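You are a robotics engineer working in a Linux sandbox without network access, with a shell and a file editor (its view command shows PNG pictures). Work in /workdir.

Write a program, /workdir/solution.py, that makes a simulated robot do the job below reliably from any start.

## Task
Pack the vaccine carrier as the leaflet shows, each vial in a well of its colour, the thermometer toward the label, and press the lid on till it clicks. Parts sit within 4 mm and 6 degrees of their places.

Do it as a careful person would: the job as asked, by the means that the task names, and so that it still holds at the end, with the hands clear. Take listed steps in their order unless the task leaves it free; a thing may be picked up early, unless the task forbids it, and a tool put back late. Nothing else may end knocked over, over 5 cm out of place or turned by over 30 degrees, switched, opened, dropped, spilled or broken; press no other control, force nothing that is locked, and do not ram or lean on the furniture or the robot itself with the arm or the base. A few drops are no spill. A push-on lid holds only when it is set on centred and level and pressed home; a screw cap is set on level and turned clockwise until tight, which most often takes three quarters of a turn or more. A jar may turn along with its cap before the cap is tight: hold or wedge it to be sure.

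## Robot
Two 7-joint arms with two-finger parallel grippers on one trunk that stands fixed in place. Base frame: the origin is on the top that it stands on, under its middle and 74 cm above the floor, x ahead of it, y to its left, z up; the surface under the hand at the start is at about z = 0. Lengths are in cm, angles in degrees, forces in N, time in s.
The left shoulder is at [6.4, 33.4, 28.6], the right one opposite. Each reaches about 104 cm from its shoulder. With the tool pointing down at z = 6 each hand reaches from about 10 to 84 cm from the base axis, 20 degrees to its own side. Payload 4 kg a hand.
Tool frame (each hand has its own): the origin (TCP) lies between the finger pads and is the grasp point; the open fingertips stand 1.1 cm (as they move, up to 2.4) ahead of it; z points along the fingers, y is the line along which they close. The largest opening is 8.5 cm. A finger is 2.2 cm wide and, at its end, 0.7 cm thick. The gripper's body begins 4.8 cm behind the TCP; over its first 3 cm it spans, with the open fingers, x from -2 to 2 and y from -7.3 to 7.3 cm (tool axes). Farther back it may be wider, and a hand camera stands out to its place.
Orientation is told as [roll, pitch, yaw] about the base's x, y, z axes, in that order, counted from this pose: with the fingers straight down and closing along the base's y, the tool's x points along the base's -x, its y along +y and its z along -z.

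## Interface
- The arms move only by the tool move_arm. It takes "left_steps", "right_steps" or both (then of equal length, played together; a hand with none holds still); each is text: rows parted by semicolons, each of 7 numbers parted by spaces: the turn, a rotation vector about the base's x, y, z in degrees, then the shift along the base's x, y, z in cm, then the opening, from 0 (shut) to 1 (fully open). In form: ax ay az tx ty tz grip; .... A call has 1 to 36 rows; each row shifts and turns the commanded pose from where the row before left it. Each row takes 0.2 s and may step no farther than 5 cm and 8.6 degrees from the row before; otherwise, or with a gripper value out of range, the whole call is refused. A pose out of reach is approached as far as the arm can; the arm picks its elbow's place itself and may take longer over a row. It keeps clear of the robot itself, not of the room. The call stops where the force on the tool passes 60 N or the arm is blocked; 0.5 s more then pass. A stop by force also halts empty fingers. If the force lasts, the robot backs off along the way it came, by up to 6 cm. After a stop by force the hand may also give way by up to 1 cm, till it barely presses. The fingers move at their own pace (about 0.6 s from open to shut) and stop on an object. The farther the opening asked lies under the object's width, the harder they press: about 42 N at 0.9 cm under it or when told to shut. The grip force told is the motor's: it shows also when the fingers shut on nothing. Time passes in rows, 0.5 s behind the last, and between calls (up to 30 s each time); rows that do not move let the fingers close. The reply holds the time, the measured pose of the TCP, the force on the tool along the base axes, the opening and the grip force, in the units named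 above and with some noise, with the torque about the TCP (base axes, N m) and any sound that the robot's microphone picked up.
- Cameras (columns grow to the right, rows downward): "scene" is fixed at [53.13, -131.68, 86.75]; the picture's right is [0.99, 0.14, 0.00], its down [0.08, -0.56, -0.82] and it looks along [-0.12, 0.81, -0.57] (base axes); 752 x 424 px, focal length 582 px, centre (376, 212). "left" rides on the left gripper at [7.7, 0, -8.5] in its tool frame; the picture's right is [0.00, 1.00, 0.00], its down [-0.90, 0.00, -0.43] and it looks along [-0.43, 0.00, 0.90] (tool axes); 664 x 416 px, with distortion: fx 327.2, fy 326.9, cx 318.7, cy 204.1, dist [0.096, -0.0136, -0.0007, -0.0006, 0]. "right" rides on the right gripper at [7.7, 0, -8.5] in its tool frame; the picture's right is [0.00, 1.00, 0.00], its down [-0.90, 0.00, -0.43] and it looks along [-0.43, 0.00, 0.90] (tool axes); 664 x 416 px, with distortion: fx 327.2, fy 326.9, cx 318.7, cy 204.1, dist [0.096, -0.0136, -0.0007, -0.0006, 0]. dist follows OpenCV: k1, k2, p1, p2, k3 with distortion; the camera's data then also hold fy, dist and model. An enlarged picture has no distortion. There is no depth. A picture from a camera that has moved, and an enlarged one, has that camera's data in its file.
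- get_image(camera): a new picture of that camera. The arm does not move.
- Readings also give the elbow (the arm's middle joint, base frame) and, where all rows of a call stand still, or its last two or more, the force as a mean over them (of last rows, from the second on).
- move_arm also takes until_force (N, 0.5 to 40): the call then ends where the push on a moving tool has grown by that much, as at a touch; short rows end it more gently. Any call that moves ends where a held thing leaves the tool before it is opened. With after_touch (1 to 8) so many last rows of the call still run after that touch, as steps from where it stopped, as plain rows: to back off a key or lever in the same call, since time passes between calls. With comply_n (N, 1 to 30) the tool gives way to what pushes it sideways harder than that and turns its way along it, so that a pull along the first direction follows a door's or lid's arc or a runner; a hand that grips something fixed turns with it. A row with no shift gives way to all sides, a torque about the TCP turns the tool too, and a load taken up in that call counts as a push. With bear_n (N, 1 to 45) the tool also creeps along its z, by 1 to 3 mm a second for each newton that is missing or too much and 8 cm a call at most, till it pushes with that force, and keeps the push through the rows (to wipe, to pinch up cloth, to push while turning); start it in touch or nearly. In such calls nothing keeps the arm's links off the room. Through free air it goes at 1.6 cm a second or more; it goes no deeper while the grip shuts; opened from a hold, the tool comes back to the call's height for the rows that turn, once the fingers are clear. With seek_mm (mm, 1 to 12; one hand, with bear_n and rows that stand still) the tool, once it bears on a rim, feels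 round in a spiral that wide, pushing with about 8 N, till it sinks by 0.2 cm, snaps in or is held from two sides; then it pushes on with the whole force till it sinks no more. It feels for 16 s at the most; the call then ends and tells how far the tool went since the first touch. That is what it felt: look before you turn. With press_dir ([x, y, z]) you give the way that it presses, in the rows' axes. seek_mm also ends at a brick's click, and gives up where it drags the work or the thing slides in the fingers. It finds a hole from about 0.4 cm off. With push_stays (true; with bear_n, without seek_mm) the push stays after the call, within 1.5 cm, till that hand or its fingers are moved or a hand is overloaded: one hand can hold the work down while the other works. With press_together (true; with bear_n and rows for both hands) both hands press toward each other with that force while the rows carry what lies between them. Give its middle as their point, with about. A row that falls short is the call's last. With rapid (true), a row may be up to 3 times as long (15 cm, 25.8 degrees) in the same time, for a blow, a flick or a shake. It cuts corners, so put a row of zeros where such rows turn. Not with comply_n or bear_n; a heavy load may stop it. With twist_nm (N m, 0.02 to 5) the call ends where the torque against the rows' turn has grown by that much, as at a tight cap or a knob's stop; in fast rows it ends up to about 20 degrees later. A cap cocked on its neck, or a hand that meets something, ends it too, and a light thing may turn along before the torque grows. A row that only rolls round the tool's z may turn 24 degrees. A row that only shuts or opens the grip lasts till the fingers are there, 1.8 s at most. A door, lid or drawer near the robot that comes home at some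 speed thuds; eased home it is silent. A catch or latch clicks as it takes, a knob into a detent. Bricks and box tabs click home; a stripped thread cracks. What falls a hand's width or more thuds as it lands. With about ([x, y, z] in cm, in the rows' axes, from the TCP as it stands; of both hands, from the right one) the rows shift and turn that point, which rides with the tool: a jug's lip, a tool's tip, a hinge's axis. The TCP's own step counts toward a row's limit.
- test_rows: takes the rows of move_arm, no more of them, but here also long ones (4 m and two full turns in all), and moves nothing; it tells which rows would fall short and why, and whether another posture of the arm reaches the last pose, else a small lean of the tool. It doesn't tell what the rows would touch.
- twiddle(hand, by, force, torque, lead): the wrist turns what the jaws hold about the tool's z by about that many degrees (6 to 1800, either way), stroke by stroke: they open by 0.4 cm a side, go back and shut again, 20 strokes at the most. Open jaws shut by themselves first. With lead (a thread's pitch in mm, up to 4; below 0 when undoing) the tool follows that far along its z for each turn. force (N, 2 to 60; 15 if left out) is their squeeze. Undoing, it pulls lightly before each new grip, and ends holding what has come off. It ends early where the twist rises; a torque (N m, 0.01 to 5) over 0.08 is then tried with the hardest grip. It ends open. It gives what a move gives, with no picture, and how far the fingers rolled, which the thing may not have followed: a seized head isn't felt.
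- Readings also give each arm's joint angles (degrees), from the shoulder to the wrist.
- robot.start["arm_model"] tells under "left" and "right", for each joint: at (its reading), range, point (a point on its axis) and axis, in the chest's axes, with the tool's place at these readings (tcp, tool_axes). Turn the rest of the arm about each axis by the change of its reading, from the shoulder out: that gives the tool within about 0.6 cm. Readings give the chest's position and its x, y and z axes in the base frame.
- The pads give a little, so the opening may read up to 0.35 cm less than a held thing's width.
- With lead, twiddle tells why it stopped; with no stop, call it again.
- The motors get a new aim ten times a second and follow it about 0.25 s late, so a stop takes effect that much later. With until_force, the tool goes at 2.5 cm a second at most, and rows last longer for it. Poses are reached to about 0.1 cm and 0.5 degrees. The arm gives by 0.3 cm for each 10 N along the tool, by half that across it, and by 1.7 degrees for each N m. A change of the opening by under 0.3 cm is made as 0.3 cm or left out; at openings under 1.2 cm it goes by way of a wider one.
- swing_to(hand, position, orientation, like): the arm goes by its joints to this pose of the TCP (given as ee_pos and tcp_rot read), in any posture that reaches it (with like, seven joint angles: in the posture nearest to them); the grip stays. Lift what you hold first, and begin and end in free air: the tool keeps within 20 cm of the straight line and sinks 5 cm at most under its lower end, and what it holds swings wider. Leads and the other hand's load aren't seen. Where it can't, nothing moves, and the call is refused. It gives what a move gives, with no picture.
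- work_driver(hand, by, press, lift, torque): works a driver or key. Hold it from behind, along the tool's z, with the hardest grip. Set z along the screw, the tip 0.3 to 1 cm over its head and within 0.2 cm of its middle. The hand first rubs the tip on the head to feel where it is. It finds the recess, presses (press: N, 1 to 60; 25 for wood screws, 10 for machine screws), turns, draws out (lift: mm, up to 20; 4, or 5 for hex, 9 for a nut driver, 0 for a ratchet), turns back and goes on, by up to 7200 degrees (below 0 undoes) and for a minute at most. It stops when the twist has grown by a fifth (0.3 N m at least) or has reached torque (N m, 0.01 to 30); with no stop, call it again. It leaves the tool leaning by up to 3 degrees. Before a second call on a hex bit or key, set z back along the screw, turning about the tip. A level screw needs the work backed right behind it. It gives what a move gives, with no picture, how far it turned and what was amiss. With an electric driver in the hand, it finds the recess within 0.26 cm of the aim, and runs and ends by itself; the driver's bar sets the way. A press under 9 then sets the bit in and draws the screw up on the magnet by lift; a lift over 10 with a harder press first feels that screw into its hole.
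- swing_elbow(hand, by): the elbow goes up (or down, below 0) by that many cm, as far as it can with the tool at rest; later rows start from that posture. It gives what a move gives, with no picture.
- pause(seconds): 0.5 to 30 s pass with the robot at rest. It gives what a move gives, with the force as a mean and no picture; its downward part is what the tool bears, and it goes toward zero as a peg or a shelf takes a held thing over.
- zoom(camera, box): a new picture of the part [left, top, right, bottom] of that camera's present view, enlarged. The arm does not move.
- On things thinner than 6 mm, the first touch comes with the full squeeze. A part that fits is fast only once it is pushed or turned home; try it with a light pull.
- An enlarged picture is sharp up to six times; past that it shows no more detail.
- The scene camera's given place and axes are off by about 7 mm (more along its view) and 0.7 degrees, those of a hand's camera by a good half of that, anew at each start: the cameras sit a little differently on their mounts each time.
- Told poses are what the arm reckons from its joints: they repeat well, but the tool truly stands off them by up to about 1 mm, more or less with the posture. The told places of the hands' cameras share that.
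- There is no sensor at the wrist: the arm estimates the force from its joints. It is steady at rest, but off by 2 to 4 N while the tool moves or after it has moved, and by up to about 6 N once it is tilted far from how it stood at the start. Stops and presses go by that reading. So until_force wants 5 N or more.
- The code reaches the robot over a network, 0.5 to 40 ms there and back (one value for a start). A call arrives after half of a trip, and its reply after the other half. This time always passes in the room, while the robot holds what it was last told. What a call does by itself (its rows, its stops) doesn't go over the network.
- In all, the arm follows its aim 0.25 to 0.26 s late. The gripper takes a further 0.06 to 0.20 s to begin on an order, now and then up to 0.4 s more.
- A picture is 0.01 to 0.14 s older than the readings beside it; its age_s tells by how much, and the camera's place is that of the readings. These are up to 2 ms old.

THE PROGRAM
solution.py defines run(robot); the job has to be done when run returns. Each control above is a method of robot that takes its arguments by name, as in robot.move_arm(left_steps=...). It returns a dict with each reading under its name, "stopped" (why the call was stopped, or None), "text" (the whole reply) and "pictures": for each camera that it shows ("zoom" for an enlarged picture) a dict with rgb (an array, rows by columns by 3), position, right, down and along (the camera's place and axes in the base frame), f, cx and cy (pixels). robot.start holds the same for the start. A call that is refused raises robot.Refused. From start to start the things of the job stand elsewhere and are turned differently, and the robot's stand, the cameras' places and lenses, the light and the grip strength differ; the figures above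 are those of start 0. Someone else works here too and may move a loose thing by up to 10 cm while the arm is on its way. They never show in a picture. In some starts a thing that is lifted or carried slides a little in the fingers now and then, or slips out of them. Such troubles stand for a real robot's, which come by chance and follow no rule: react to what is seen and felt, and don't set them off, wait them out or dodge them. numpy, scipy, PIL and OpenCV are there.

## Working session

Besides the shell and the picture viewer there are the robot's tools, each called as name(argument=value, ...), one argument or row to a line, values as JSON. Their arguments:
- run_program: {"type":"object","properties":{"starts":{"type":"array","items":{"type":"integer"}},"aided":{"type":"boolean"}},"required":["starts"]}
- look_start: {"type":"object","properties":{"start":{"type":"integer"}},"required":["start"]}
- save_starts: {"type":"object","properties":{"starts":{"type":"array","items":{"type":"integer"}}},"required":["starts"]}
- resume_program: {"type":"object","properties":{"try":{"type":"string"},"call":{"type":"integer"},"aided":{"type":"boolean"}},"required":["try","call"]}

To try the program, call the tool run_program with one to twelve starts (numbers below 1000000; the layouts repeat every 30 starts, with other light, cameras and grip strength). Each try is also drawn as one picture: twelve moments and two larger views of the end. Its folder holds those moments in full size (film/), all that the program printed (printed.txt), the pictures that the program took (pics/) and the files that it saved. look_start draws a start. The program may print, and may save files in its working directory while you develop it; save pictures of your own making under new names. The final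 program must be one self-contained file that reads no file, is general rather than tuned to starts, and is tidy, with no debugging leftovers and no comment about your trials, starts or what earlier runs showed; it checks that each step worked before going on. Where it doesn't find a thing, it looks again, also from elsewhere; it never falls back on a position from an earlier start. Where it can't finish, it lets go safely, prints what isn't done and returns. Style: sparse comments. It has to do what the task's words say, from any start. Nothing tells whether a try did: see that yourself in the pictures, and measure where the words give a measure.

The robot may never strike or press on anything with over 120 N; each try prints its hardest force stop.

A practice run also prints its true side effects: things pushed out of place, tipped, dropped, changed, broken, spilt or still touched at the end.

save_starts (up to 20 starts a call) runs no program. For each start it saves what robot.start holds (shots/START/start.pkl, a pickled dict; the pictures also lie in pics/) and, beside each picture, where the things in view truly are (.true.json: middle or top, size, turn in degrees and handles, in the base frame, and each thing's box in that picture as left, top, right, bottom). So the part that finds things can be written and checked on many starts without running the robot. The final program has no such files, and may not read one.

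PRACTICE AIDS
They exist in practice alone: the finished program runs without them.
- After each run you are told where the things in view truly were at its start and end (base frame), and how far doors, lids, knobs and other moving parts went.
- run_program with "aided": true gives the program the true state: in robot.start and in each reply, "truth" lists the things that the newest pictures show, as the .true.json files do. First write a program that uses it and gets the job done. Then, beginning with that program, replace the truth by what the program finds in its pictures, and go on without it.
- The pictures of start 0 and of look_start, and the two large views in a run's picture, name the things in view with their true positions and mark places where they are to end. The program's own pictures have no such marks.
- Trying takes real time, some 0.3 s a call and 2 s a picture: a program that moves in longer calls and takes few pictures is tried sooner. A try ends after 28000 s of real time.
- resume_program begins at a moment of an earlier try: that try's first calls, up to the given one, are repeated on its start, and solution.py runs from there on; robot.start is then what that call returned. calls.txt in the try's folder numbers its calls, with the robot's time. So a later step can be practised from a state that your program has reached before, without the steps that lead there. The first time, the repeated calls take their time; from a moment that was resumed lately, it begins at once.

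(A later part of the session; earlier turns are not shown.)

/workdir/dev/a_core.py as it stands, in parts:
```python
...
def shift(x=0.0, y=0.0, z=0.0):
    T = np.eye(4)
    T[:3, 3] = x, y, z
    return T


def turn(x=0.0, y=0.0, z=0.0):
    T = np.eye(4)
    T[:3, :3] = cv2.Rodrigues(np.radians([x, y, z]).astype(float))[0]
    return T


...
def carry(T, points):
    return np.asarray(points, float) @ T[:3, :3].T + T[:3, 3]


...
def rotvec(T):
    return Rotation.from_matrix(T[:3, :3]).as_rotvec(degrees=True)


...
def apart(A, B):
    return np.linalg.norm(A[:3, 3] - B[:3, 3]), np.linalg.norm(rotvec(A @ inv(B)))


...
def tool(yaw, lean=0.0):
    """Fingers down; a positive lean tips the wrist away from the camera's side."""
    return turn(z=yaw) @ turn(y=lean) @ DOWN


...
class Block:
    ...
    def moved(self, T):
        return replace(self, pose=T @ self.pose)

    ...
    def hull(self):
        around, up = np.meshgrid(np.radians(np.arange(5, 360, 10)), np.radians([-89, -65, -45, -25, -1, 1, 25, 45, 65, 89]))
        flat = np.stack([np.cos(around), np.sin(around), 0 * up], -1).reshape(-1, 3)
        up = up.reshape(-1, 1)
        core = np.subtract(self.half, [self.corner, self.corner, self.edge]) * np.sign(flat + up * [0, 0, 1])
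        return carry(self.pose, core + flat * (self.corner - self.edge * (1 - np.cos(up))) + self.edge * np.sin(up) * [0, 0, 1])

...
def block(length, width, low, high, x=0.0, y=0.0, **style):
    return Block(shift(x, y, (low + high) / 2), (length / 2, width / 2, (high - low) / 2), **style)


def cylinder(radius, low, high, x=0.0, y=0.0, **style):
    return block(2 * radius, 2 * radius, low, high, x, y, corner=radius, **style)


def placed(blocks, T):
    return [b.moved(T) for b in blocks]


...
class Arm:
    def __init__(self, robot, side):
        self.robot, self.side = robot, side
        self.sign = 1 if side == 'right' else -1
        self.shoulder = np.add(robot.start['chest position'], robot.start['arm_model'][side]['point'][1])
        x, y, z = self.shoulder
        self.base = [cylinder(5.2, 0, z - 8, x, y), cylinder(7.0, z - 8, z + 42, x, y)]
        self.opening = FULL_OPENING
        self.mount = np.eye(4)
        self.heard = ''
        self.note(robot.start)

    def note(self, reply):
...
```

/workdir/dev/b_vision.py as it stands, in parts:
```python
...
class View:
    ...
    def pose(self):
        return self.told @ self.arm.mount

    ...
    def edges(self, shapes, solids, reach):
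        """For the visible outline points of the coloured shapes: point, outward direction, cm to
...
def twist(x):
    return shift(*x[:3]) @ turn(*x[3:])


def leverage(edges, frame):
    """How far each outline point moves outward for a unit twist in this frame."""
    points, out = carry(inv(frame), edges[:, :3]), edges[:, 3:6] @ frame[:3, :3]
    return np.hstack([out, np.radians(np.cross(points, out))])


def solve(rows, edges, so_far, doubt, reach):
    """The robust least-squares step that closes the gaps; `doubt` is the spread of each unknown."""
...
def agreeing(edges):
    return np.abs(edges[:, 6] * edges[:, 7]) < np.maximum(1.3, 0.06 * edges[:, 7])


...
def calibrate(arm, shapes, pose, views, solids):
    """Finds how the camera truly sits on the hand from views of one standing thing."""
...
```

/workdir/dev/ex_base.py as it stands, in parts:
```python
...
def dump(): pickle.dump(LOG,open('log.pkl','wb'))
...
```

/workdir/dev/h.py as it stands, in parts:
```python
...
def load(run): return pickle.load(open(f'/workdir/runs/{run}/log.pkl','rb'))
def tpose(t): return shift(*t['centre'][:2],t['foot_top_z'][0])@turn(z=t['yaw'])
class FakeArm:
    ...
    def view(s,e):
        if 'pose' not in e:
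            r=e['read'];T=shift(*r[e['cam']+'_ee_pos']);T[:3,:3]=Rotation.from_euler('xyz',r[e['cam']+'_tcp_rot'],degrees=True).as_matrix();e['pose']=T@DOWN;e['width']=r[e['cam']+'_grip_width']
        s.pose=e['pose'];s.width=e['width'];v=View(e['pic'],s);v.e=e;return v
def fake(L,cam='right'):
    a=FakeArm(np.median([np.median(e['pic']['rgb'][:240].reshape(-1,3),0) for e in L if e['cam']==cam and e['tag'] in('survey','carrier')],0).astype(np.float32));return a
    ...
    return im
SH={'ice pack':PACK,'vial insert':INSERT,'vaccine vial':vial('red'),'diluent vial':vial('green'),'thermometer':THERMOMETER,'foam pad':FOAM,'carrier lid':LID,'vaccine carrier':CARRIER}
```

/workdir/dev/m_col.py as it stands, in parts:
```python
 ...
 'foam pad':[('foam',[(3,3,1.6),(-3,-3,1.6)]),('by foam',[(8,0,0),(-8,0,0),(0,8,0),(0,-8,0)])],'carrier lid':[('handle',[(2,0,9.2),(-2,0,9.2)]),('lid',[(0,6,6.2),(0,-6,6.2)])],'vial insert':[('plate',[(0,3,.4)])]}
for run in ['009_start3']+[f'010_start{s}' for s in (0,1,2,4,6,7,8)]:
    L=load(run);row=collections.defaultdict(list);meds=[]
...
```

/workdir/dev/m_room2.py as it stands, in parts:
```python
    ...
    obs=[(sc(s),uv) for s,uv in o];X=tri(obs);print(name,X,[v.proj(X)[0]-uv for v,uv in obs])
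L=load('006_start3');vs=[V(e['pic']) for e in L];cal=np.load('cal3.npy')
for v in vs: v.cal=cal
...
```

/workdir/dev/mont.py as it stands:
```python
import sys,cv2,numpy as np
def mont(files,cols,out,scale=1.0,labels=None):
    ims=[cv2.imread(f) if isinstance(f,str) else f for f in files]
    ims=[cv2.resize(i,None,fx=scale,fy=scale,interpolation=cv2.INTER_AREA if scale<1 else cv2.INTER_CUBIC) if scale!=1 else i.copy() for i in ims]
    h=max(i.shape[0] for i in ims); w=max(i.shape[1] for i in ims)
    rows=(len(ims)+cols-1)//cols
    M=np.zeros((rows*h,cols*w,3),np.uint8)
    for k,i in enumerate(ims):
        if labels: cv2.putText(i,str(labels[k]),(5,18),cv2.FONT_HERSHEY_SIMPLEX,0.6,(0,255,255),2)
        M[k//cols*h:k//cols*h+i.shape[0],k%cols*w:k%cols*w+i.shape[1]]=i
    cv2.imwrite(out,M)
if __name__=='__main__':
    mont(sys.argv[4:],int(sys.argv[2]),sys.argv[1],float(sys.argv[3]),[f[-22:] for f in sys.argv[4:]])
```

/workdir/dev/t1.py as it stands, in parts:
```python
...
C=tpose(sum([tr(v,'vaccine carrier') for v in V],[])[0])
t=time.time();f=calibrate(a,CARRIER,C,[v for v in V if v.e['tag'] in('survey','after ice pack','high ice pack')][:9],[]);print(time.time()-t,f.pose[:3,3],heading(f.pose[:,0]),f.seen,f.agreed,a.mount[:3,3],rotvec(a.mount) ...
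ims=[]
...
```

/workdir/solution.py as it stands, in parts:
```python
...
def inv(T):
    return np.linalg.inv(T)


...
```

View /workdir/dev/m1.png

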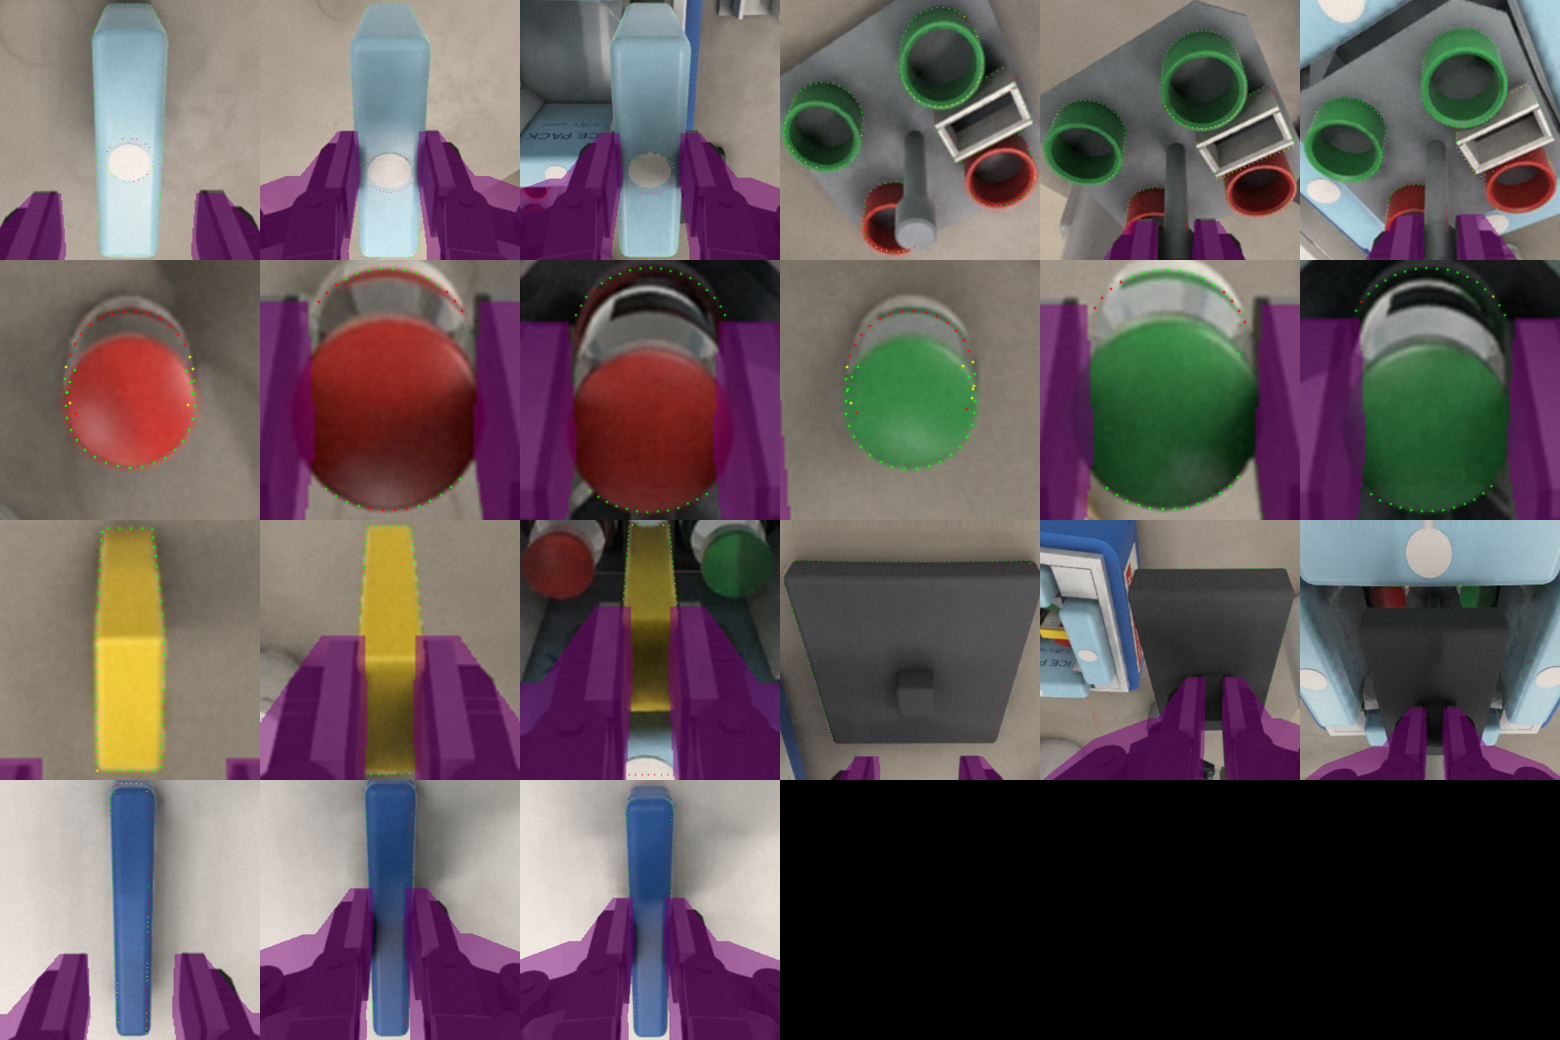

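```bash
cd /workdir/dev; cat > t2.py <<'E'
from h import *
np.set_printoptions(suppress=True,linewidth=160)
L=load('006_start3');a=fake(L)
V=[a.view(e) for e in L if not e['zoom']]
tr=lambda v,n:[t for t in v.e['truth'] if t['name']==n]
C=tpose(tr(V[0],'vaccine carrier')[0])
f=calibrate(a,CARRIER,C,V[:5],[]);print(f.pose[:3,3].round(2),f.seen,f.agreed,a.mount[:3,3].round(3),rotvec(a.mount).round(2))
V=[a.view(e) for e in L if not e['zoom']]+[a.view(e) for e in load('009_start3') if e['cam']=='right']
def dims(name,make,d0,tags,zfree=False,minscale=10):
    d=np.array(list(d0.values()),float);obs=[]
    for v in V:
        if not v.e['tag'].startswith(tags): continue
        for t in tr(v,name):
            if t['tilt']>2 or t['foot_top_z'][0]>.5: continue
            T=tpose(t)
            if np.linalg.norm(v.eye-T[:3,3])>327/minscale: continue
            obs.append([v,T])
    for it in range(6):
        A=np.diag(1/np.full(len(d),.5)**2);b=A@(np.array(list(d0.values()))-d);n=0;res=[]
        for o in obs:
            v,T=o;S=make(*d);f=fit(S,T,[v],(1,1,0,0,0,5),reaches=(.6,.3,.15) if it==0 else (.15,.1));o[1]=T=f.pose
            if f.support<.35: continue
            J=[];r=[];w=[]
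            for k,s in enumerate(S):
                if not s.colour: continue
                P=placed(S,T);E=v.edges([P[k]],P[:k]+P[k+1:],.3 if it<2 else .12);E=E[~np.isnan(E[:,6])]
                if not len(E): continue
                h=lambda dd:(make(*dd)[k].moved(T).hull()@E[:,3:6].T).max(0)
                Jd=np.column_stack([(h(d+.01*e)-h(d))/.01 for e in np.eye(len(d))])
                J.append(np.hstack([Jd,leverage(E,T)[:,[0,1,5]]]));r.append(E[:,6]);w.append((E[:,7]/(1+(E[:,6]*E[:,7]/(3 if it<2 else 1))**2))**2);res+=list(E[:,6]*E[:,7])
            J=np.vstack(J);r=np.hstack(r);w=np.hstack(w);H=(J.T*w)@J;g=(J.T*w)@r;m=len(d);Hp=np.linalg.inv(H[m:,m:]+np.diag([1,1,.04]))
            A+=H[:m,:m]-H[:m,m:]@Hp@H[m:,:m];b+=g[:m]-H[:m,m:]@Hp@g[m:];n+=1
        d+=np.linalg.solve(A,b)
    print(name,n,'views, px',round(np.median(np.abs(res)),2),{k:(round(float(x),2),round(float(s),2)) for k,x,s in zip(d0,d,np.sqrt(np.diag(np.linalg.inv(A))))})
T=('pre','high','down','grip','pack','insert','thermo','foam','lid','carrier','after','held')
dims('vaccine carrier',lambda w,lo,hi:[block(w,w,lo,hi,colour='blue',hole=True)],dict(w=18.6,lo=8.7,hi=9.7),('carrier','high','survey'),minscale=7)
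dims('ice pack',lambda l,w,h,c,e,r,dz:[block(l,w,0,h,corner=c,edge=e,colour='ice'),cylinder(r,dz-.01,dz,colour='ice',hole=True)],dict(l=10.5,w=2.8,h=9.5,c=.45,e=.45,r=.9,dz=9.54),T)
dims('vial insert',lambda r,lo,hi,p,px,py,ph,yy:[*(cylinder(r,lo,hi,x,y,colour='red' if x<0 else 'green') for x in(-p,p) for y in(-p,p)),block(px,py,ph-.05,ph,y=yy,colour='light'),*INSERT[5:]],dict(r=1.5,lo=.4,hi=2.05,p=2.7,px=1.75,py=3.3,ph=2.4,yy=-3.1),T)
for n,c in(('vaccine vial','red'),('diluent vial','green')):
    dims(n,lambda r,lo,hi,rb,b0,b1:[cylinder(r,lo,hi,colour=c),cylinder(rb,b0,b1,colour=c),cylinder(1.15,0,3.6)],dict(r=1.06,lo=4.7,hi=5,rb=1.2,b0=2.4,b1=3),T)
dims('thermometer',lambda l,w,h,c:[block(l,w,0,h,corner=c,edge=c,colour='yellow')],dict(l=2.7,w=1.2,h=6.8,c=.1),T)
dims('foam pad',lambda l,h,c,e:[block(l,l,0,h,corner=c,edge=e,colour='dark')],dict(l=10.2,h=1.6,c=.3,e=.3),('pre','high','down','foam','after'))
dims('carrier lid',lambda l,w,lo,hi,c,pl,px:[block(l,w,lo,hi,corner=c,edge=c,colour='blue'),*(block(pl,w,6.2,8.2,x,corner=.2,colour='blue') for x in(-px,px))],dict(l=10.8,w=1.5,lo=8,hi=9.2,c=.3,pl=1.2,px=4.8),T)
mont([v.raw[...,::-1] for v in V if v.e['tag']=='lid'],2,'m1.png')
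E
python3 t2.py
```

```text
[ 31.4  -10.85  -0.  ] [160 160 160 160 149] [156 153 148 138 138] [ 0.11   0.262 -0.506] [-0.07 -0.1  -0.33]
vaccine carrier 10 views, px 0.09 {'w': (18.53, 0.06), 'lo': (9.13, 0.11), 'hi': (9.8, 0.08)}
ice pack 32 views, px 0.16 {'l': (10.54, 0.02), 'w': (2.84, 0.01), 'h': (9.84, 0.06), 'c': (0.53, 0.01), 'e': (0.78, 0.06), 'r': (0.85, 0.0), 'dz': (9.72, 0.02)}
vial insert 8 views, px 0.18 {'r': (1.5, 0.01), 'lo': (0.72, 0.07), 'hi': (2.48, 0.07), 'p': (2.68, 0.01), 'px': (1.85, 0.01), 'py': (3.32, 0.02), 'ph': (2.53, 0.07), 'yy': (-3.08, 0.01)}
vaccine vial 17 views, px 0.14 {'r': (1.07, 0.01), 'lo': (4.75, 0.05), 'hi': (5.11, 0.04), 'rb': (1.23, 0.01), 'b0': (2.35, 0.06), 'b1': (3.22, 0.11)}
diluent vial 11 views, px 0.15 {'r': (1.07, 0.01), 'lo': (4.92, 0.12), 'hi': (5.22, 0.12), 'rb': (1.23, 0.02), 'b0': (2.53, 0.13), 'b1': (3.43, 0.21)}
thermometer 14 views, px 0.18 {'l': (2.74, 0.02), 'w': (1.21, 0.01), 'h': (6.85, 0.03), 'c': (0.15, 0.03)}
foam pad 4 views, px 0.11 {'l': (10.27, 0.02), 'h': (1.97, 0.04), 'c': (0.38, 0.05), 'e': (0.44, 0.07)}
carrier lid 4 views, px 0.3 {'l': (11.47, 0.09), 'w': (1.66, 0.01), 'lo': (7.47, 0.21), 'hi': (8.79, 0.07), 'c': (0.4, 0.04), 'pl': (1.78, 0.1), 'px': (4.54, 0.07)}
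```

View /workdir/dev/m1.png

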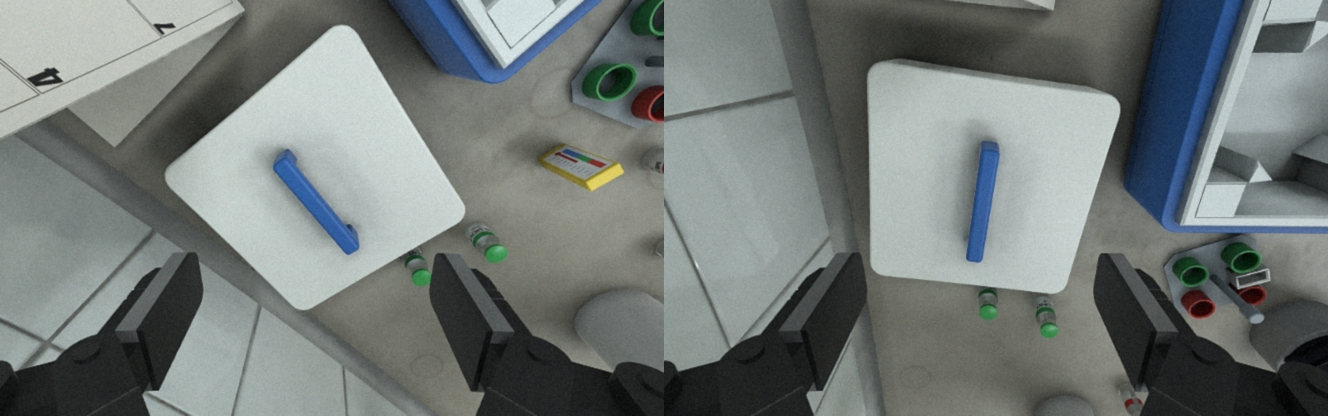

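```bash
cd /workdir/dev; cat > ba.py <<'E'
from h import *
import sys,scipy.sparse as sp,scipy.sparse.linalg as spl
np.set_printoptions(suppress=True,linewidth=160)
M={'vaccine carrier':(lambda w,lo,hi,c:[block(w,w,lo,hi,corner=c,colour='blue',hole=True)]+CARRIER[1:],dict(w=18.6,lo=8.7,hi=(9.7,.02),c=.05)),
'ice pack':(lambda l,w,h,c,e,r,dz:[block(l,w,0,h,corner=c,edge=e,colour='ice'),cylinder(r,dz-.01,dz,colour='ice',hole=True)],dict(l=10.5,w=2.8,h=(9.5,.02),c=.5,e=.5,r=.85,dz=9.54)),
'vial insert':(lambda r,lo,hi,p,px,py,ph,yy:[*(cylinder(r,lo,hi,x,y,colour='red' if x<0 else 'green') for x in(-p,p) for y in(-p,p)),block(px,py,ph-.05,ph,y=yy,colour='light'),*INSERT[5:]],dict(r=1.5,lo=.4,hi=2.3,p=2.7,px=1.8,py=3.3,ph=2.4,yy=-3.1)),
'vaccine vial':(lambda r,lo,hi,rb,b0,b1:[cylinder(r,lo,hi,colour='red'),cylinder(rb,b0,b1,colour='red'),cylinder(1.15,0,3.6)],dict(r=1.06,lo=4.7,hi=(5,.02),rb=1.2,b0=2.3,b1=3)),
'diluent vial':(lambda r,lo,hi,rb,b0,b1:[cylinder(r,lo,hi,colour='green'),cylinder(rb,b0,b1,colour='green'),cylinder(1.15,0,3.6)],dict(r=1.06,lo=4.7,hi=(5,.02),rb=1.2,b0=2.3,b1=3)),
'thermometer':(lambda l,w,h,c:[block(l,w,0,h,corner=c,edge=c,colour='yellow')],dict(l=2.7,w=1.2,h=(6.8,.02),c=.1)),
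'foam pad':(lambda l,h,c,e:[block(l,l,0,h,corner=c,edge=e,colour='dark')],dict(l=10.2,h=1.6,c=.3,e=.3)),
'carrier lid':(lambda l,w,lo,hi,c,pl,pw,px:[block(l,w,lo,hi,corner=c,edge=c,colour='blue'),*(block(pl,pw,6.2,8.2,x,corner=.3,colour='blue') for x in(-px,px))],dict(l=11,w=1.6,lo=8,hi=(9.2,.02),c=.35,pl=1.4,pw=1.6,px=4.8))}
X=[];X0=[];SG=[]
def new(x0,sg):
    i=len(X);X.extend(x0);X0.extend(x0);SG.extend(sg);return np.arange(i,i+len(x0))
D={n:new([v[0] if type(v)==tuple else v for v in d.values()],[v[1] if type(v)==tuple else .4 for v in d.values()]) for n,(f,d) in M.items()}
obs=[];mounts={}
for run in sys.argv[1:]:
    L=load(run);a=fake(L);mi=mounts[run]=new([0]*6,[.4]*3+[.5]*3);inst={}
    E=[e for e in L if e['cam']=='right']
    C=tpose([t for e in E for t in e['truth'] if t['name']=='vaccine carrier'][0])
    calibrate(a,CARRIER,C,[a.view(e) for e in E if e['tag'] in('survey','after ice pack','high ice pack')][:9],[])
    for k,x in zip(mi,[*a.mount[:3,3],*rotvec(a.mount)]): X[k]=x
    for e in E:
        if not e['tag'].startswith(('survey','high','pre ','down','grip')): continue
        vi=new([0]*6,[.05]*3+[.1]*3);its=[]
        for t in e['truth']:
            if t['name'] not in M or t['tilt']>1 or t['foot_top_z'][0]>.5 or np.linalg.norm(np.subtract(e['pic']['position'],t['centre']))>45 or e['tag']=='grip foam pad': continue
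            key=(t['name'],tuple(np.round(t['centre'],1)),e['tag'].startswith('grip') and e['tag'][5:]==t['name'])
            if key not in inst: inst[key]=(tpose(t),new([0]*3,[.3,.3,2]))
            its.append((t['name'],*inst[key]))
        obs.append((e,a,mi,vi,its))
X=np.array(X,float);X0=np.array(X0,float);SG=np.array(SG)
for it,reach in enumerate((.5,.3,.15,.1,.1)):
    R=[];Cc=[];Vv=[];rhs=[];n=0;res={k:[] for k in M};ok={k:[] for k in M}
    SS={k:[M[k][0](*(X[D[k]]+.01*e)) for e in [0,*np.eye(len(D[k]))]] for k in M}
    HH={k:[[s.hull() if s.colour else None for s in S] for S in SS[k]] for k in M}
    for e,a,mi,vi,its in obs:
        a.mount=twist(X[mi]);v=a.view(e);v.told=v.told@twist(X[vi])
        for name,T0,pi in its:
            T=T0@shift(*X[pi[:2]])@turn(z=X[pi[2]]);P=placed(SS[name][0],T)
            others=[b for nn,TT,pp in its if pp is not pi for b in placed([replace(q,colour=None) for q in SS[nn][0]],TT)]
            for k,s in enumerate(P):
                if not s.colour: continue
                E=v.edges([s],P[:k]+P[k+1:]+others,reach);ok[name]+=list(agreeing(E));E=E[~np.isnan(E[:,6])]
                if not len(E): continue
                o=(E[:,3:6]@T[:3,:3]).T;h=[(H[k]@o).max(0) for H in HH[name]]
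                lv=-leverage(E,v.pose);J=np.hstack([(np.array(h[1:])-h[0]).T/.01,leverage(E,T)[:,[0,1,5]],lv,lv]);idx=np.hstack([D[name],pi,mi,vi])
                w=E[:,7]/(1+(E[:,6]*E[:,7]/max(.7,reach*6))**2)
                R.append(np.repeat(np.arange(n,n+len(E)),len(idx)));Cc.append(np.tile(idx,len(E)));Vv.append((J*w[:,None]).ravel());rhs.append(E[:,6]*w);n+=len(E);res[name]+=list(E[:,6]*E[:,7])
    A=sp.csr_matrix((np.hstack(Vv),(np.hstack(R),np.hstack(Cc))),shape=(n,len(X)))
    X+=spl.spsolve((A.T@A+sp.diags(1/SG**2)).tocsc(),A.T@np.hstack(rhs)+(X0-X)/SG**2)
for k in M: print(k,round(np.median(np.abs(res[k])),2),round(np.mean(ok[k]),2),dict(zip(M[k][1],X[D[k]].round(2).tolist())))
for r,mi in mounts.items(): print(r,X[mi].round(2))
print('view err rms',np.sqrt(np.mean([X[o[3]]**2 for o in obs],0)).round(3))
pickle.dump({r:X[mi] for r,mi in mounts.items()},open('mounts.pkl','wb'))
E
time python3 ba.py 009_start3 010_start0 010_start1 010_start2 010_start4 010_start6 010_start7 010_start8
```

```text
vaccine carrier 0.54 0.8 {'w': 18.59, 'lo': 8.68, 'hi': 9.64, 'c': -0.07}
ice pack 0.16 0.93 {'l': 10.5, 'w': 2.82, 'h': 9.54, 'c': 0.53, 'e': 0.56, 'r': 0.84, 'dz': 9.6}
vial insert 0.17 0.92 {'r': 1.52, 'lo': 0.34, 'hi': 2.13, 'p': 2.71, 'px': 1.86, 'py': 3.35, 'ph': 2.18, 'yy': -3.1}
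vaccine vial 0.16 0.72 {'r': 1.07, 'lo': 4.61, 'hi': 4.99, 'rb': 1.22, 'b0': 2.23, 'b1': 3.1}
diluent vial 0.16 0.71 {'r': 1.08, 'lo': 4.61, 'hi': 4.96, 'rb': 1.23, 'b0': 2.22, 'b1': 3.08}
thermometer 0.17 0.82 {'l': 2.72, 'w': 1.21, 'h': 6.81, 'c': 0.18}
foam pad 0.1 0.81 {'l': 10.24, 'h': 1.81, 'c': 0.37, 'e': 0.33}
carrier lid 0.17 0.89 {'l': 10.93, 'w': 1.57, 'lo': 7.8, 'hi': 9.17, 'c': 0.4, 'pl': 1.37, 'pw': 1.64, 'px': 4.71}
009_start3 [ 0.08  0.31 -0.31  0.1  -0.04 -0.19]
010_start0 [ 0.2  -0.38 -0.04  0.31 -0.37  0.22]
010_start1 [ 0.19 -0.06 -0.49 -0.12  0.46  0.31]
010_start2 [-0.17 -0.04 -0.49  0.07 -0.2   0.07]
010_start4 [ 0.16  0.14 -0.07 -0.19 -0.05 -0.11]
010_start6 [-0.08  0.27  0.06 -0.18  0.67  0.3 ]
010_start7 [-0.1   0.24 -0.15  0.44  0.1   0.05]
010_start8 [ 0.1   0.2   0.29  0.02 -0.04 -0.1 ]
view err rms [0.017 0.017 0.019 0.028 0.032 0.034]
real	1m42.179s
user	1m40.634s
sys	0m1.349s
```

```bash
cd /workdir/dev; cat > c_things.py <<'E'


# ---------------------------------------------------------------- the things

def four(*blocks):
    return [b.moved(turn(z=90 * k)) for k in range(4) for b in blocks]


def vial(colour):
    return [cylinder(1.07, 4.6, 5.0, colour=colour), cylinder(1.22, 2.22, 3.1, colour=colour),
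            cylinder(1.18, 0, 3.6), cylinder(1.0, 3.6, 4.6)]


CARRIER = [block(18.6, 18.6, 8.7, 9.7, colour='blue', hole=True), block(17, 17, 0, 2.0),
           *four(block(20.4, 2.1, 0, 8.7, y=9.4), block(18.6, 1.0, 8.7, 9.7, y=8.8), block(3, 3, 2, 9.7, 6.85, 6.85))]
PACK = [block(10.5, 2.82, 0, 9.53, corner=0.53, edge=0.53, colour='ice'), cylinder(0.84, 9.58, 9.6, colour='ice', hole=True)]
INSERT = [*(cylinder(1.52, 0.35, 2.15, x, y, colour='red' if x < 0 else 'green') for x in (-2.7, 2.7) for y in (-2.7, 2.7)),
          block(1.85, 3.35, 2.1, 2.2, y=-3.1, colour='light'), block(1.8, 3.3, 0.4, 2.1, y=-3.1),
          block(10, 10, 0, 0.35, corner=2.2), cylinder(0.45, 0.4, 5.8), cylinder(0.7, 5.8, 7.2)]
THERMOMETER = [block(2.72, 1.21, 0, 6.8, corner=0.18, edge=0.18, colour='yellow')]
FOAM = [block(10.24, 10.24, 0, 1.8, corner=0.35, edge=0.35, colour='dark'), block(1.8, 1.8, 1.8, 3.4)]
LID = [block(10.93, 1.58, 7.8, 9.2, corner=0.4, edge=0.4, colour='blue'),
       *(block(1.4, 1.6, 6.2, 8.2, x, corner=0.3, colour='blue') for x in (-4.72, 4.72)), block(21, 21, 0, 6.2, corner=1.5)]
E
cat > t3.py <<'E'
from h import *
np.set_printoptions(suppress=True,linewidth=160)
MT=pickle.load(open('mounts.pkl','rb'));MT['010_start5']=np.zeros(6)
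for run in ['009_start3','010_start5','010_start7','010_start8']:
    L=load(run);a=fake(L);a.mount=twist(MT[run]);print(run);cnt=0
    for e in L:
        tag,_,n=e['tag'].partition(' ')
        if e['cam']!='right' or tag not in('grip','held','moved','over') or 'foam' in n: continue
        v=a.view(e);t=[t for t in e['truth'] if t['name']==n]
        if not t: continue
        t=min(t,key=lambda t:apart(tpose(t),v.tool)[0])
        if tag=='grip':
            G=inv(v.tool)@fit(SH[n],tpose(t),[v],STANDING).pose;c0=carry(inv(v.tool),t['centre']);line=f'{n:14s}';cnt+=1
        if run.endswith('5') and cnt>1: continue
        F=v.tool@shift(z=1.6)
        f=fit(SH[n],v.tool@G,[v],(.5,.15,.5,.3,4,8 if 'insert' in n else .5),frame=F)
        d=inv(F)@f.pose@inv(v.tool@G)@F
        if tag!='over': line+=f" | {f.support:.2f} {d[:3,3].round(2)} {rotvec(d)[1:].round(1)}".replace('  ',' ')
        if tag=='moved': print(line,(carry(inv(v.tool),t['centre'])-c0).round(1),t['tilt'])
E
python3 t3.py | sed 's/\[ /[/g; s/  */ /g; s/ \]/]/g'
```

```text
009_start3
ice pack | 0.93 [0.02 -0. -0.04] [-0.1 0.] | 0.98 [0.06 0.01 -0.05] [-0.1 -0.] | 0.90 [0.18 0.16 -0.01] [0.1 0.2] [-0. 0.1 -0.] 0
ice pack | 1.00 [0.01 0. -0.01] [-0.1 0.] | 1.00 [-0. -0.04 -0.01] [-0.2 -0.] | 0.94 [-0.13 -0.15 -0.04] [-0. -0.] [-0.1 -0.1 0.] 0
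ice pack | 0.96 [0.03 -0. -0.04] [-0.1 0.1] | 0.92 [0.03 0.01 -0.01] [-0.2 -0.4] | 0.87 [-0.06 -0.17 0.23] [-0. -0.1] [0. 0. 0.3] 1
ice pack | 1.00 [-0.01 -0. 0.02] [0. 0.] | 0.98 [-0. -0. -0.01] [-0.1 0.] | 0.89 [0.06 -0.28 0.65] [-0.2 0.2] [0. -0.1 0.7] 0
vial insert | 0.93 [0.03 0. -0.05] [-0.2 -0.] | 0.94 [0.06 -0. -0.04] [-0.2 -0.] | 0.89 [0.07 -0.1 0.01] [-0.9 -3.8] [-0.1 -0. -0.] 1
vaccine vial | 0.93 [-0. -0. 0.] [0.2 0.] | 0.93 [-0.02 0.02 -0.02] [0. 0.] | 0.88 [0.07 -0.18 -0.03] [-0.4 0.] [0. -0. -0.] 0
vaccine vial | 1.00 [-0.02 -0. 0.03] [0.2 -0.] | 1.00 [-0.05 -0.03 0.08] [0.5 0.] | 1.00 [-0.11 -0.23 0.1] [0.5 0.] [-0. 0.1 -0.] 1
diluent vial | 1.00 [-0.12 0. -0.34] [-16.7 0.] | 0.98 [-0.45 -0.03 0.09] [-16.6 0.] | 0.83 [-0.4 -0.1 0.06] [-15.9 0.1] [0.1 -0. -0.] 1
diluent vial | 0.86 [-0.11 -0. -0.29] [-16.2 0.] | 0.77 [0.05 -0.03 -0.06] [-0.2 -0.] | 0.85 [0.03 0.21 -0.05] [-0.2 0.] [0.1 -0.1 -0.] 0
thermometer | 1.00 [-0.04 0.01 0.06] [0.1 -0.] | 1.00 [-0.07 0.01 0.31] [0.5 -0.] | 0.97 [0.02 0.01 0.18] [0.2 -0.] [0. -0.1 0.2] 0
carrier lid | 0.76 [-0.49 0.01 0.24] [1.7 -0.] | 0.82 [-0.09 0.01 0.14] [-0.3 -0.] | 0.86 [-0.04 0.01 0.04] [-0.1 0.1] [0. -0. -0.] 0
010_start5
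ice pack | 0.89 [0.42 -0.03 -0.48] [-0.5 0.3] | 0.91 [0.41 0. -0.46] [-0.5 0.3] | 0.93 [0.22 0.08 -0.41] [-0.4 0.4] [-0.2 0. 0.1] 0
010_start7
ice pack | 1.00 [0.01 0. -0.02] [-0. -0.] | 0.99 [0.01 -0.03 0.02] [0.1 -0.1] | 0.99 [-0.07 -0.24 -0.] [0.1 -0.1] [0.1 -0.1 -0.] 0
ice pack | 1.00 [0.03 0. -0.05] [-0.1 -0.] | 1.00 [-0. -0. 0.01] [0. -0.2] | 0.99 [0.16 -0.09 0.03] [-0.1 -0.1] [0. 0.1 0.] 0
ice pack | 0.98 [0.02 -0. -0.03] [-0.2 0.] | 0.95 [0.02 0.02 -0.02] [-0. 0.2] | 0.90 [0.23 -0.07 0.] [0. 0.1] [0. -0. 0.1] 0
ice pack | 1.00 [0.02 0. -0.03] [-0. 0.] | 1.00 [0.02 -0.02 0.01] [0.1 -0.] | 0.88 [0.05 0.15 -0.01] [-0. 0.1] [0. -0.1 0.1] 0
vial insert | 0.95 [0.02 0.01 -0.04] [-0.1 0.] | 0.96 [0.03 -0.01 -0.02] [-0.1 -0.] | 0.91 [-0.03 0.26 -0.03] [-0. 0.] [-0. 0. 0.] 1
vaccine vial | 0.88 [-0.36 0. -0.08] [-17.4 0.] | 0.74 [-0.01 -0.04 0.01] [-0.1 -0.] | 0.73 [-0.06 0.13 -0.08] [-1.1 -0.] [-0. 0. -0.] 1
diluent vial | 0.89 [0.03 -0. -0.03] [-0.2 -0.] | 0.93 [-0. -0. -0.01] [-0.4 -0.] | 0.93 [-0.05 0.01 -0.08] [-0.7 0.] [-0.1 0. -0.] 0
thermometer | 1.00 [0.16 -0. -0.16] [-1.2 0.1] | 1.00 [0.04 0.05 -0.08] [-0.1 0.1] | 1.00 [0.05 0.04 0.11] [1.9 0.] [0. -0. -0.] 0
carrier lid | 0.81 [-0.51 -0.02 0.24] [1.7 0.1] | 0.83 [-0.03 -0.02 0.09] [-0.6 -0.] | 0.82 [-0. -0.02 0.07] [-0.5 0.] [-0.1 0. -0.] 1
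010_start8
ice pack | 1.00 [0.01 0. -0.01] [-0.1 -0.] | 1.00 [0.01 -0. -0.] [-0.2 -0.1] | 0.99 [-0.03 0.21 -0.01] [-0.2 -0.1] [-0.1 0.1 0.] 1
ice pack | 0.97 [0.01 0. -0.01] [-0.2 -0.] | 0.98 [0.01 0.04 -0.01] [-0.1 -0.1] | 0.98 [-0.18 -0.16 -0.03] [0.1 0.] [0. -0.1 0.1] 1
ice pack | 1.00 [0.02 0. -0.02] [-0.1 -0.] | 1.00 [0.04 0. -0.04] [-0.1 -0.1] | 0.94 [0.02 -0.01 -0.05] [0. -0.1] [-0. 0. 0.] 0
ice pack | 1.00 [-0.03 -0. 0.04] [-0.1 -0.] | 0.99 [-0.01 -0.01 -0.02] [-0.1 -0.1] | 0.92 [0.04 -0.13 0.03] [-0. 0.] [0. 0.1 0.1] 0
vial insert | 0.92 [0.02 -0.01 -0.03] [-0.2 -0.] | 0.96 [0.04 -0.04 -0.04] [-0.2 -0.1] | 0.94 [-0.02 -0.08 -0.01] [0.3 0.] [0.1 0. -0.] 0
vaccine vial | 0.96 [-0.25 0.01 -0.23] [-17.9 0.1] | 0.92 [-0.22 -0.01 -0.22] [-18.1 0.] | 0.84 [-0.32 -0.21 -0.01] [-16.6 -0.1] [0.2 -0.1 0.] 0
vaccine vial | 1.00 [-0.08 -0. 0.13] [0.4 -0.] | 1.00 [-0.11 -0.02 0.09] [0.3 0.] | 0.97 [-0.33 0.08 0.12] [0.2 -0.] [-0.1 -0. -0.] 1
diluent vial | 0.82 [0.03 -0. -0.04] [-0.1 -0.] | 0.83 [0.03 0.02 0.01] [0. -0.] | 0.79 [-0.12 0.16 -0.08] [-0.4 -0.] [-0.2 0.1 0.] 1
thermometer | 0.98 [0.08 -0.02 -0.09] [-0.5 0.2] | 1.00 [0.07 -0.02 -0.08] [-0.6 0.2] | 1.00 [-0.32 -0.09 0.19] [1. 0.1] [-0.1 -0.1 -0.] 1
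carrier lid | 0.81 [-0.45 -0.01 0.2] [1.6 0.2] | 0.86 [-0.08 -0. 0.07] [-0.2 -0.] | 0.85 [0.15 -0.21 0.05] [-0.1 -0.2] [0.3 -0.2 0.] 0
```

```bash
cd /workdir/dev
cat > lay2.py <<'E'
from h import *
import json,glob
def layout(s):
    st=[]
    for f in glob.glob(f'/workdir/shots/{s}/pics/*.true.json'):
        for t in json.load(open(f))['things']:
            if not any(u['name']==t['name'] and u['centre']==t['centre'] for u in st): st.append(t)
    return st
if __name__=='__main__':
    import collections;Y=collections.defaultdict(list)
    for s in range(30):
        st=layout(s);c=[t for t in st if t['name']=='vaccine carrier']
        if not c: continue
        C=tpose(c[0])
        for t in st:
            p=carry(inv(C),t['centre']);Y[t['name']].append([*p[:2],carry(inv(C)@tpose(t),block(*t['size'][:2],0,1).hull())[:,1].max()])
    for k,v in Y.items(): print(k,len(v),np.min(v,0).round(0)[:2],np.max(v,0).round(1))
E
python3 lay2.py; python3 - <<'E'
import pickle
s=pickle.load(open('/workdir/shots/0/start.pkl','rb'));print([k for k in s]);print({k:v for k,v in s['pictures']['right'].items() if k!='rgb'})
E
grep -m3 -A3 "get_image" /workdir/runs/010_start4/calls.txt | cut -c1-200 | head -8
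```

```text
ice pack 120 [ -4. -23.] [48.6 34.2 39.5]
vial insert 30 [-23. -18.] [-9.8  1.8  7.3]
vaccine vial 59 [-44. -17.] [15.1 34.6 36.1]
diluent vial 59 [-39. -21.] [ 5.1 35.2 36.7]
thermometer 30 [-35.  -2.] [-16.3  14.4  15.9]
foam pad 30 [  7. -22.] [32.9 -4.1  2.7]
carrier lid 30 [-27.  24.] [-5.1 30.3 41.5]
ice pack rack 30 [25.  3.] [30.1 10.9 15.9]
vaccine carrier 30 [0. 0.] [ 0.   0.  10.5]
leaflet 25 [27. 27.] [36.6 29.7 41.8]
['stopped', 'text', 'clock', 'left_ee_pos', 'left_tcp_rot', 'left_contact_force', 'left_wrist_torque', 'left_grip_width', 'left_grasp_force', 'left_joint angles', 'left_elbow', 'right_ee_pos', 'right_tcp_rot', 'right_contact_force', 'right_wrist_torque', 'right_grip_width', 'right_grasp_force', 'right_joint angles', 'right_elbow', 'chest position', 'chest axes', 'pictures', 'arm_model']
{'position': array([ 36.12, -38.71,  36.46]), 'right': array([1.3e-03, 1.0e+00, 2.0e-04]), 'down': array([ 0.9024, -0.0014,  0.4308]), 'along': array([ 4.308e-01, -4.000e-04, -9.024e-01]), 'f': 327.2, 'cx': 318.7, 'cy': 204.1, 'fy': 326.9, 'dist': array([ 0.096 , -0.0136, -0.0007, -0.0006,  0.    ]), 'model': 'radial', 'age_s': 0.029}
7 17.1 s get_image
8 19.6 s move_arm
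9 19.6 s get_image
10 20.3 s move_arm
11 21.6 s move_arm
12 24.3 s swing_to
--
15 28.5 s get_image
```

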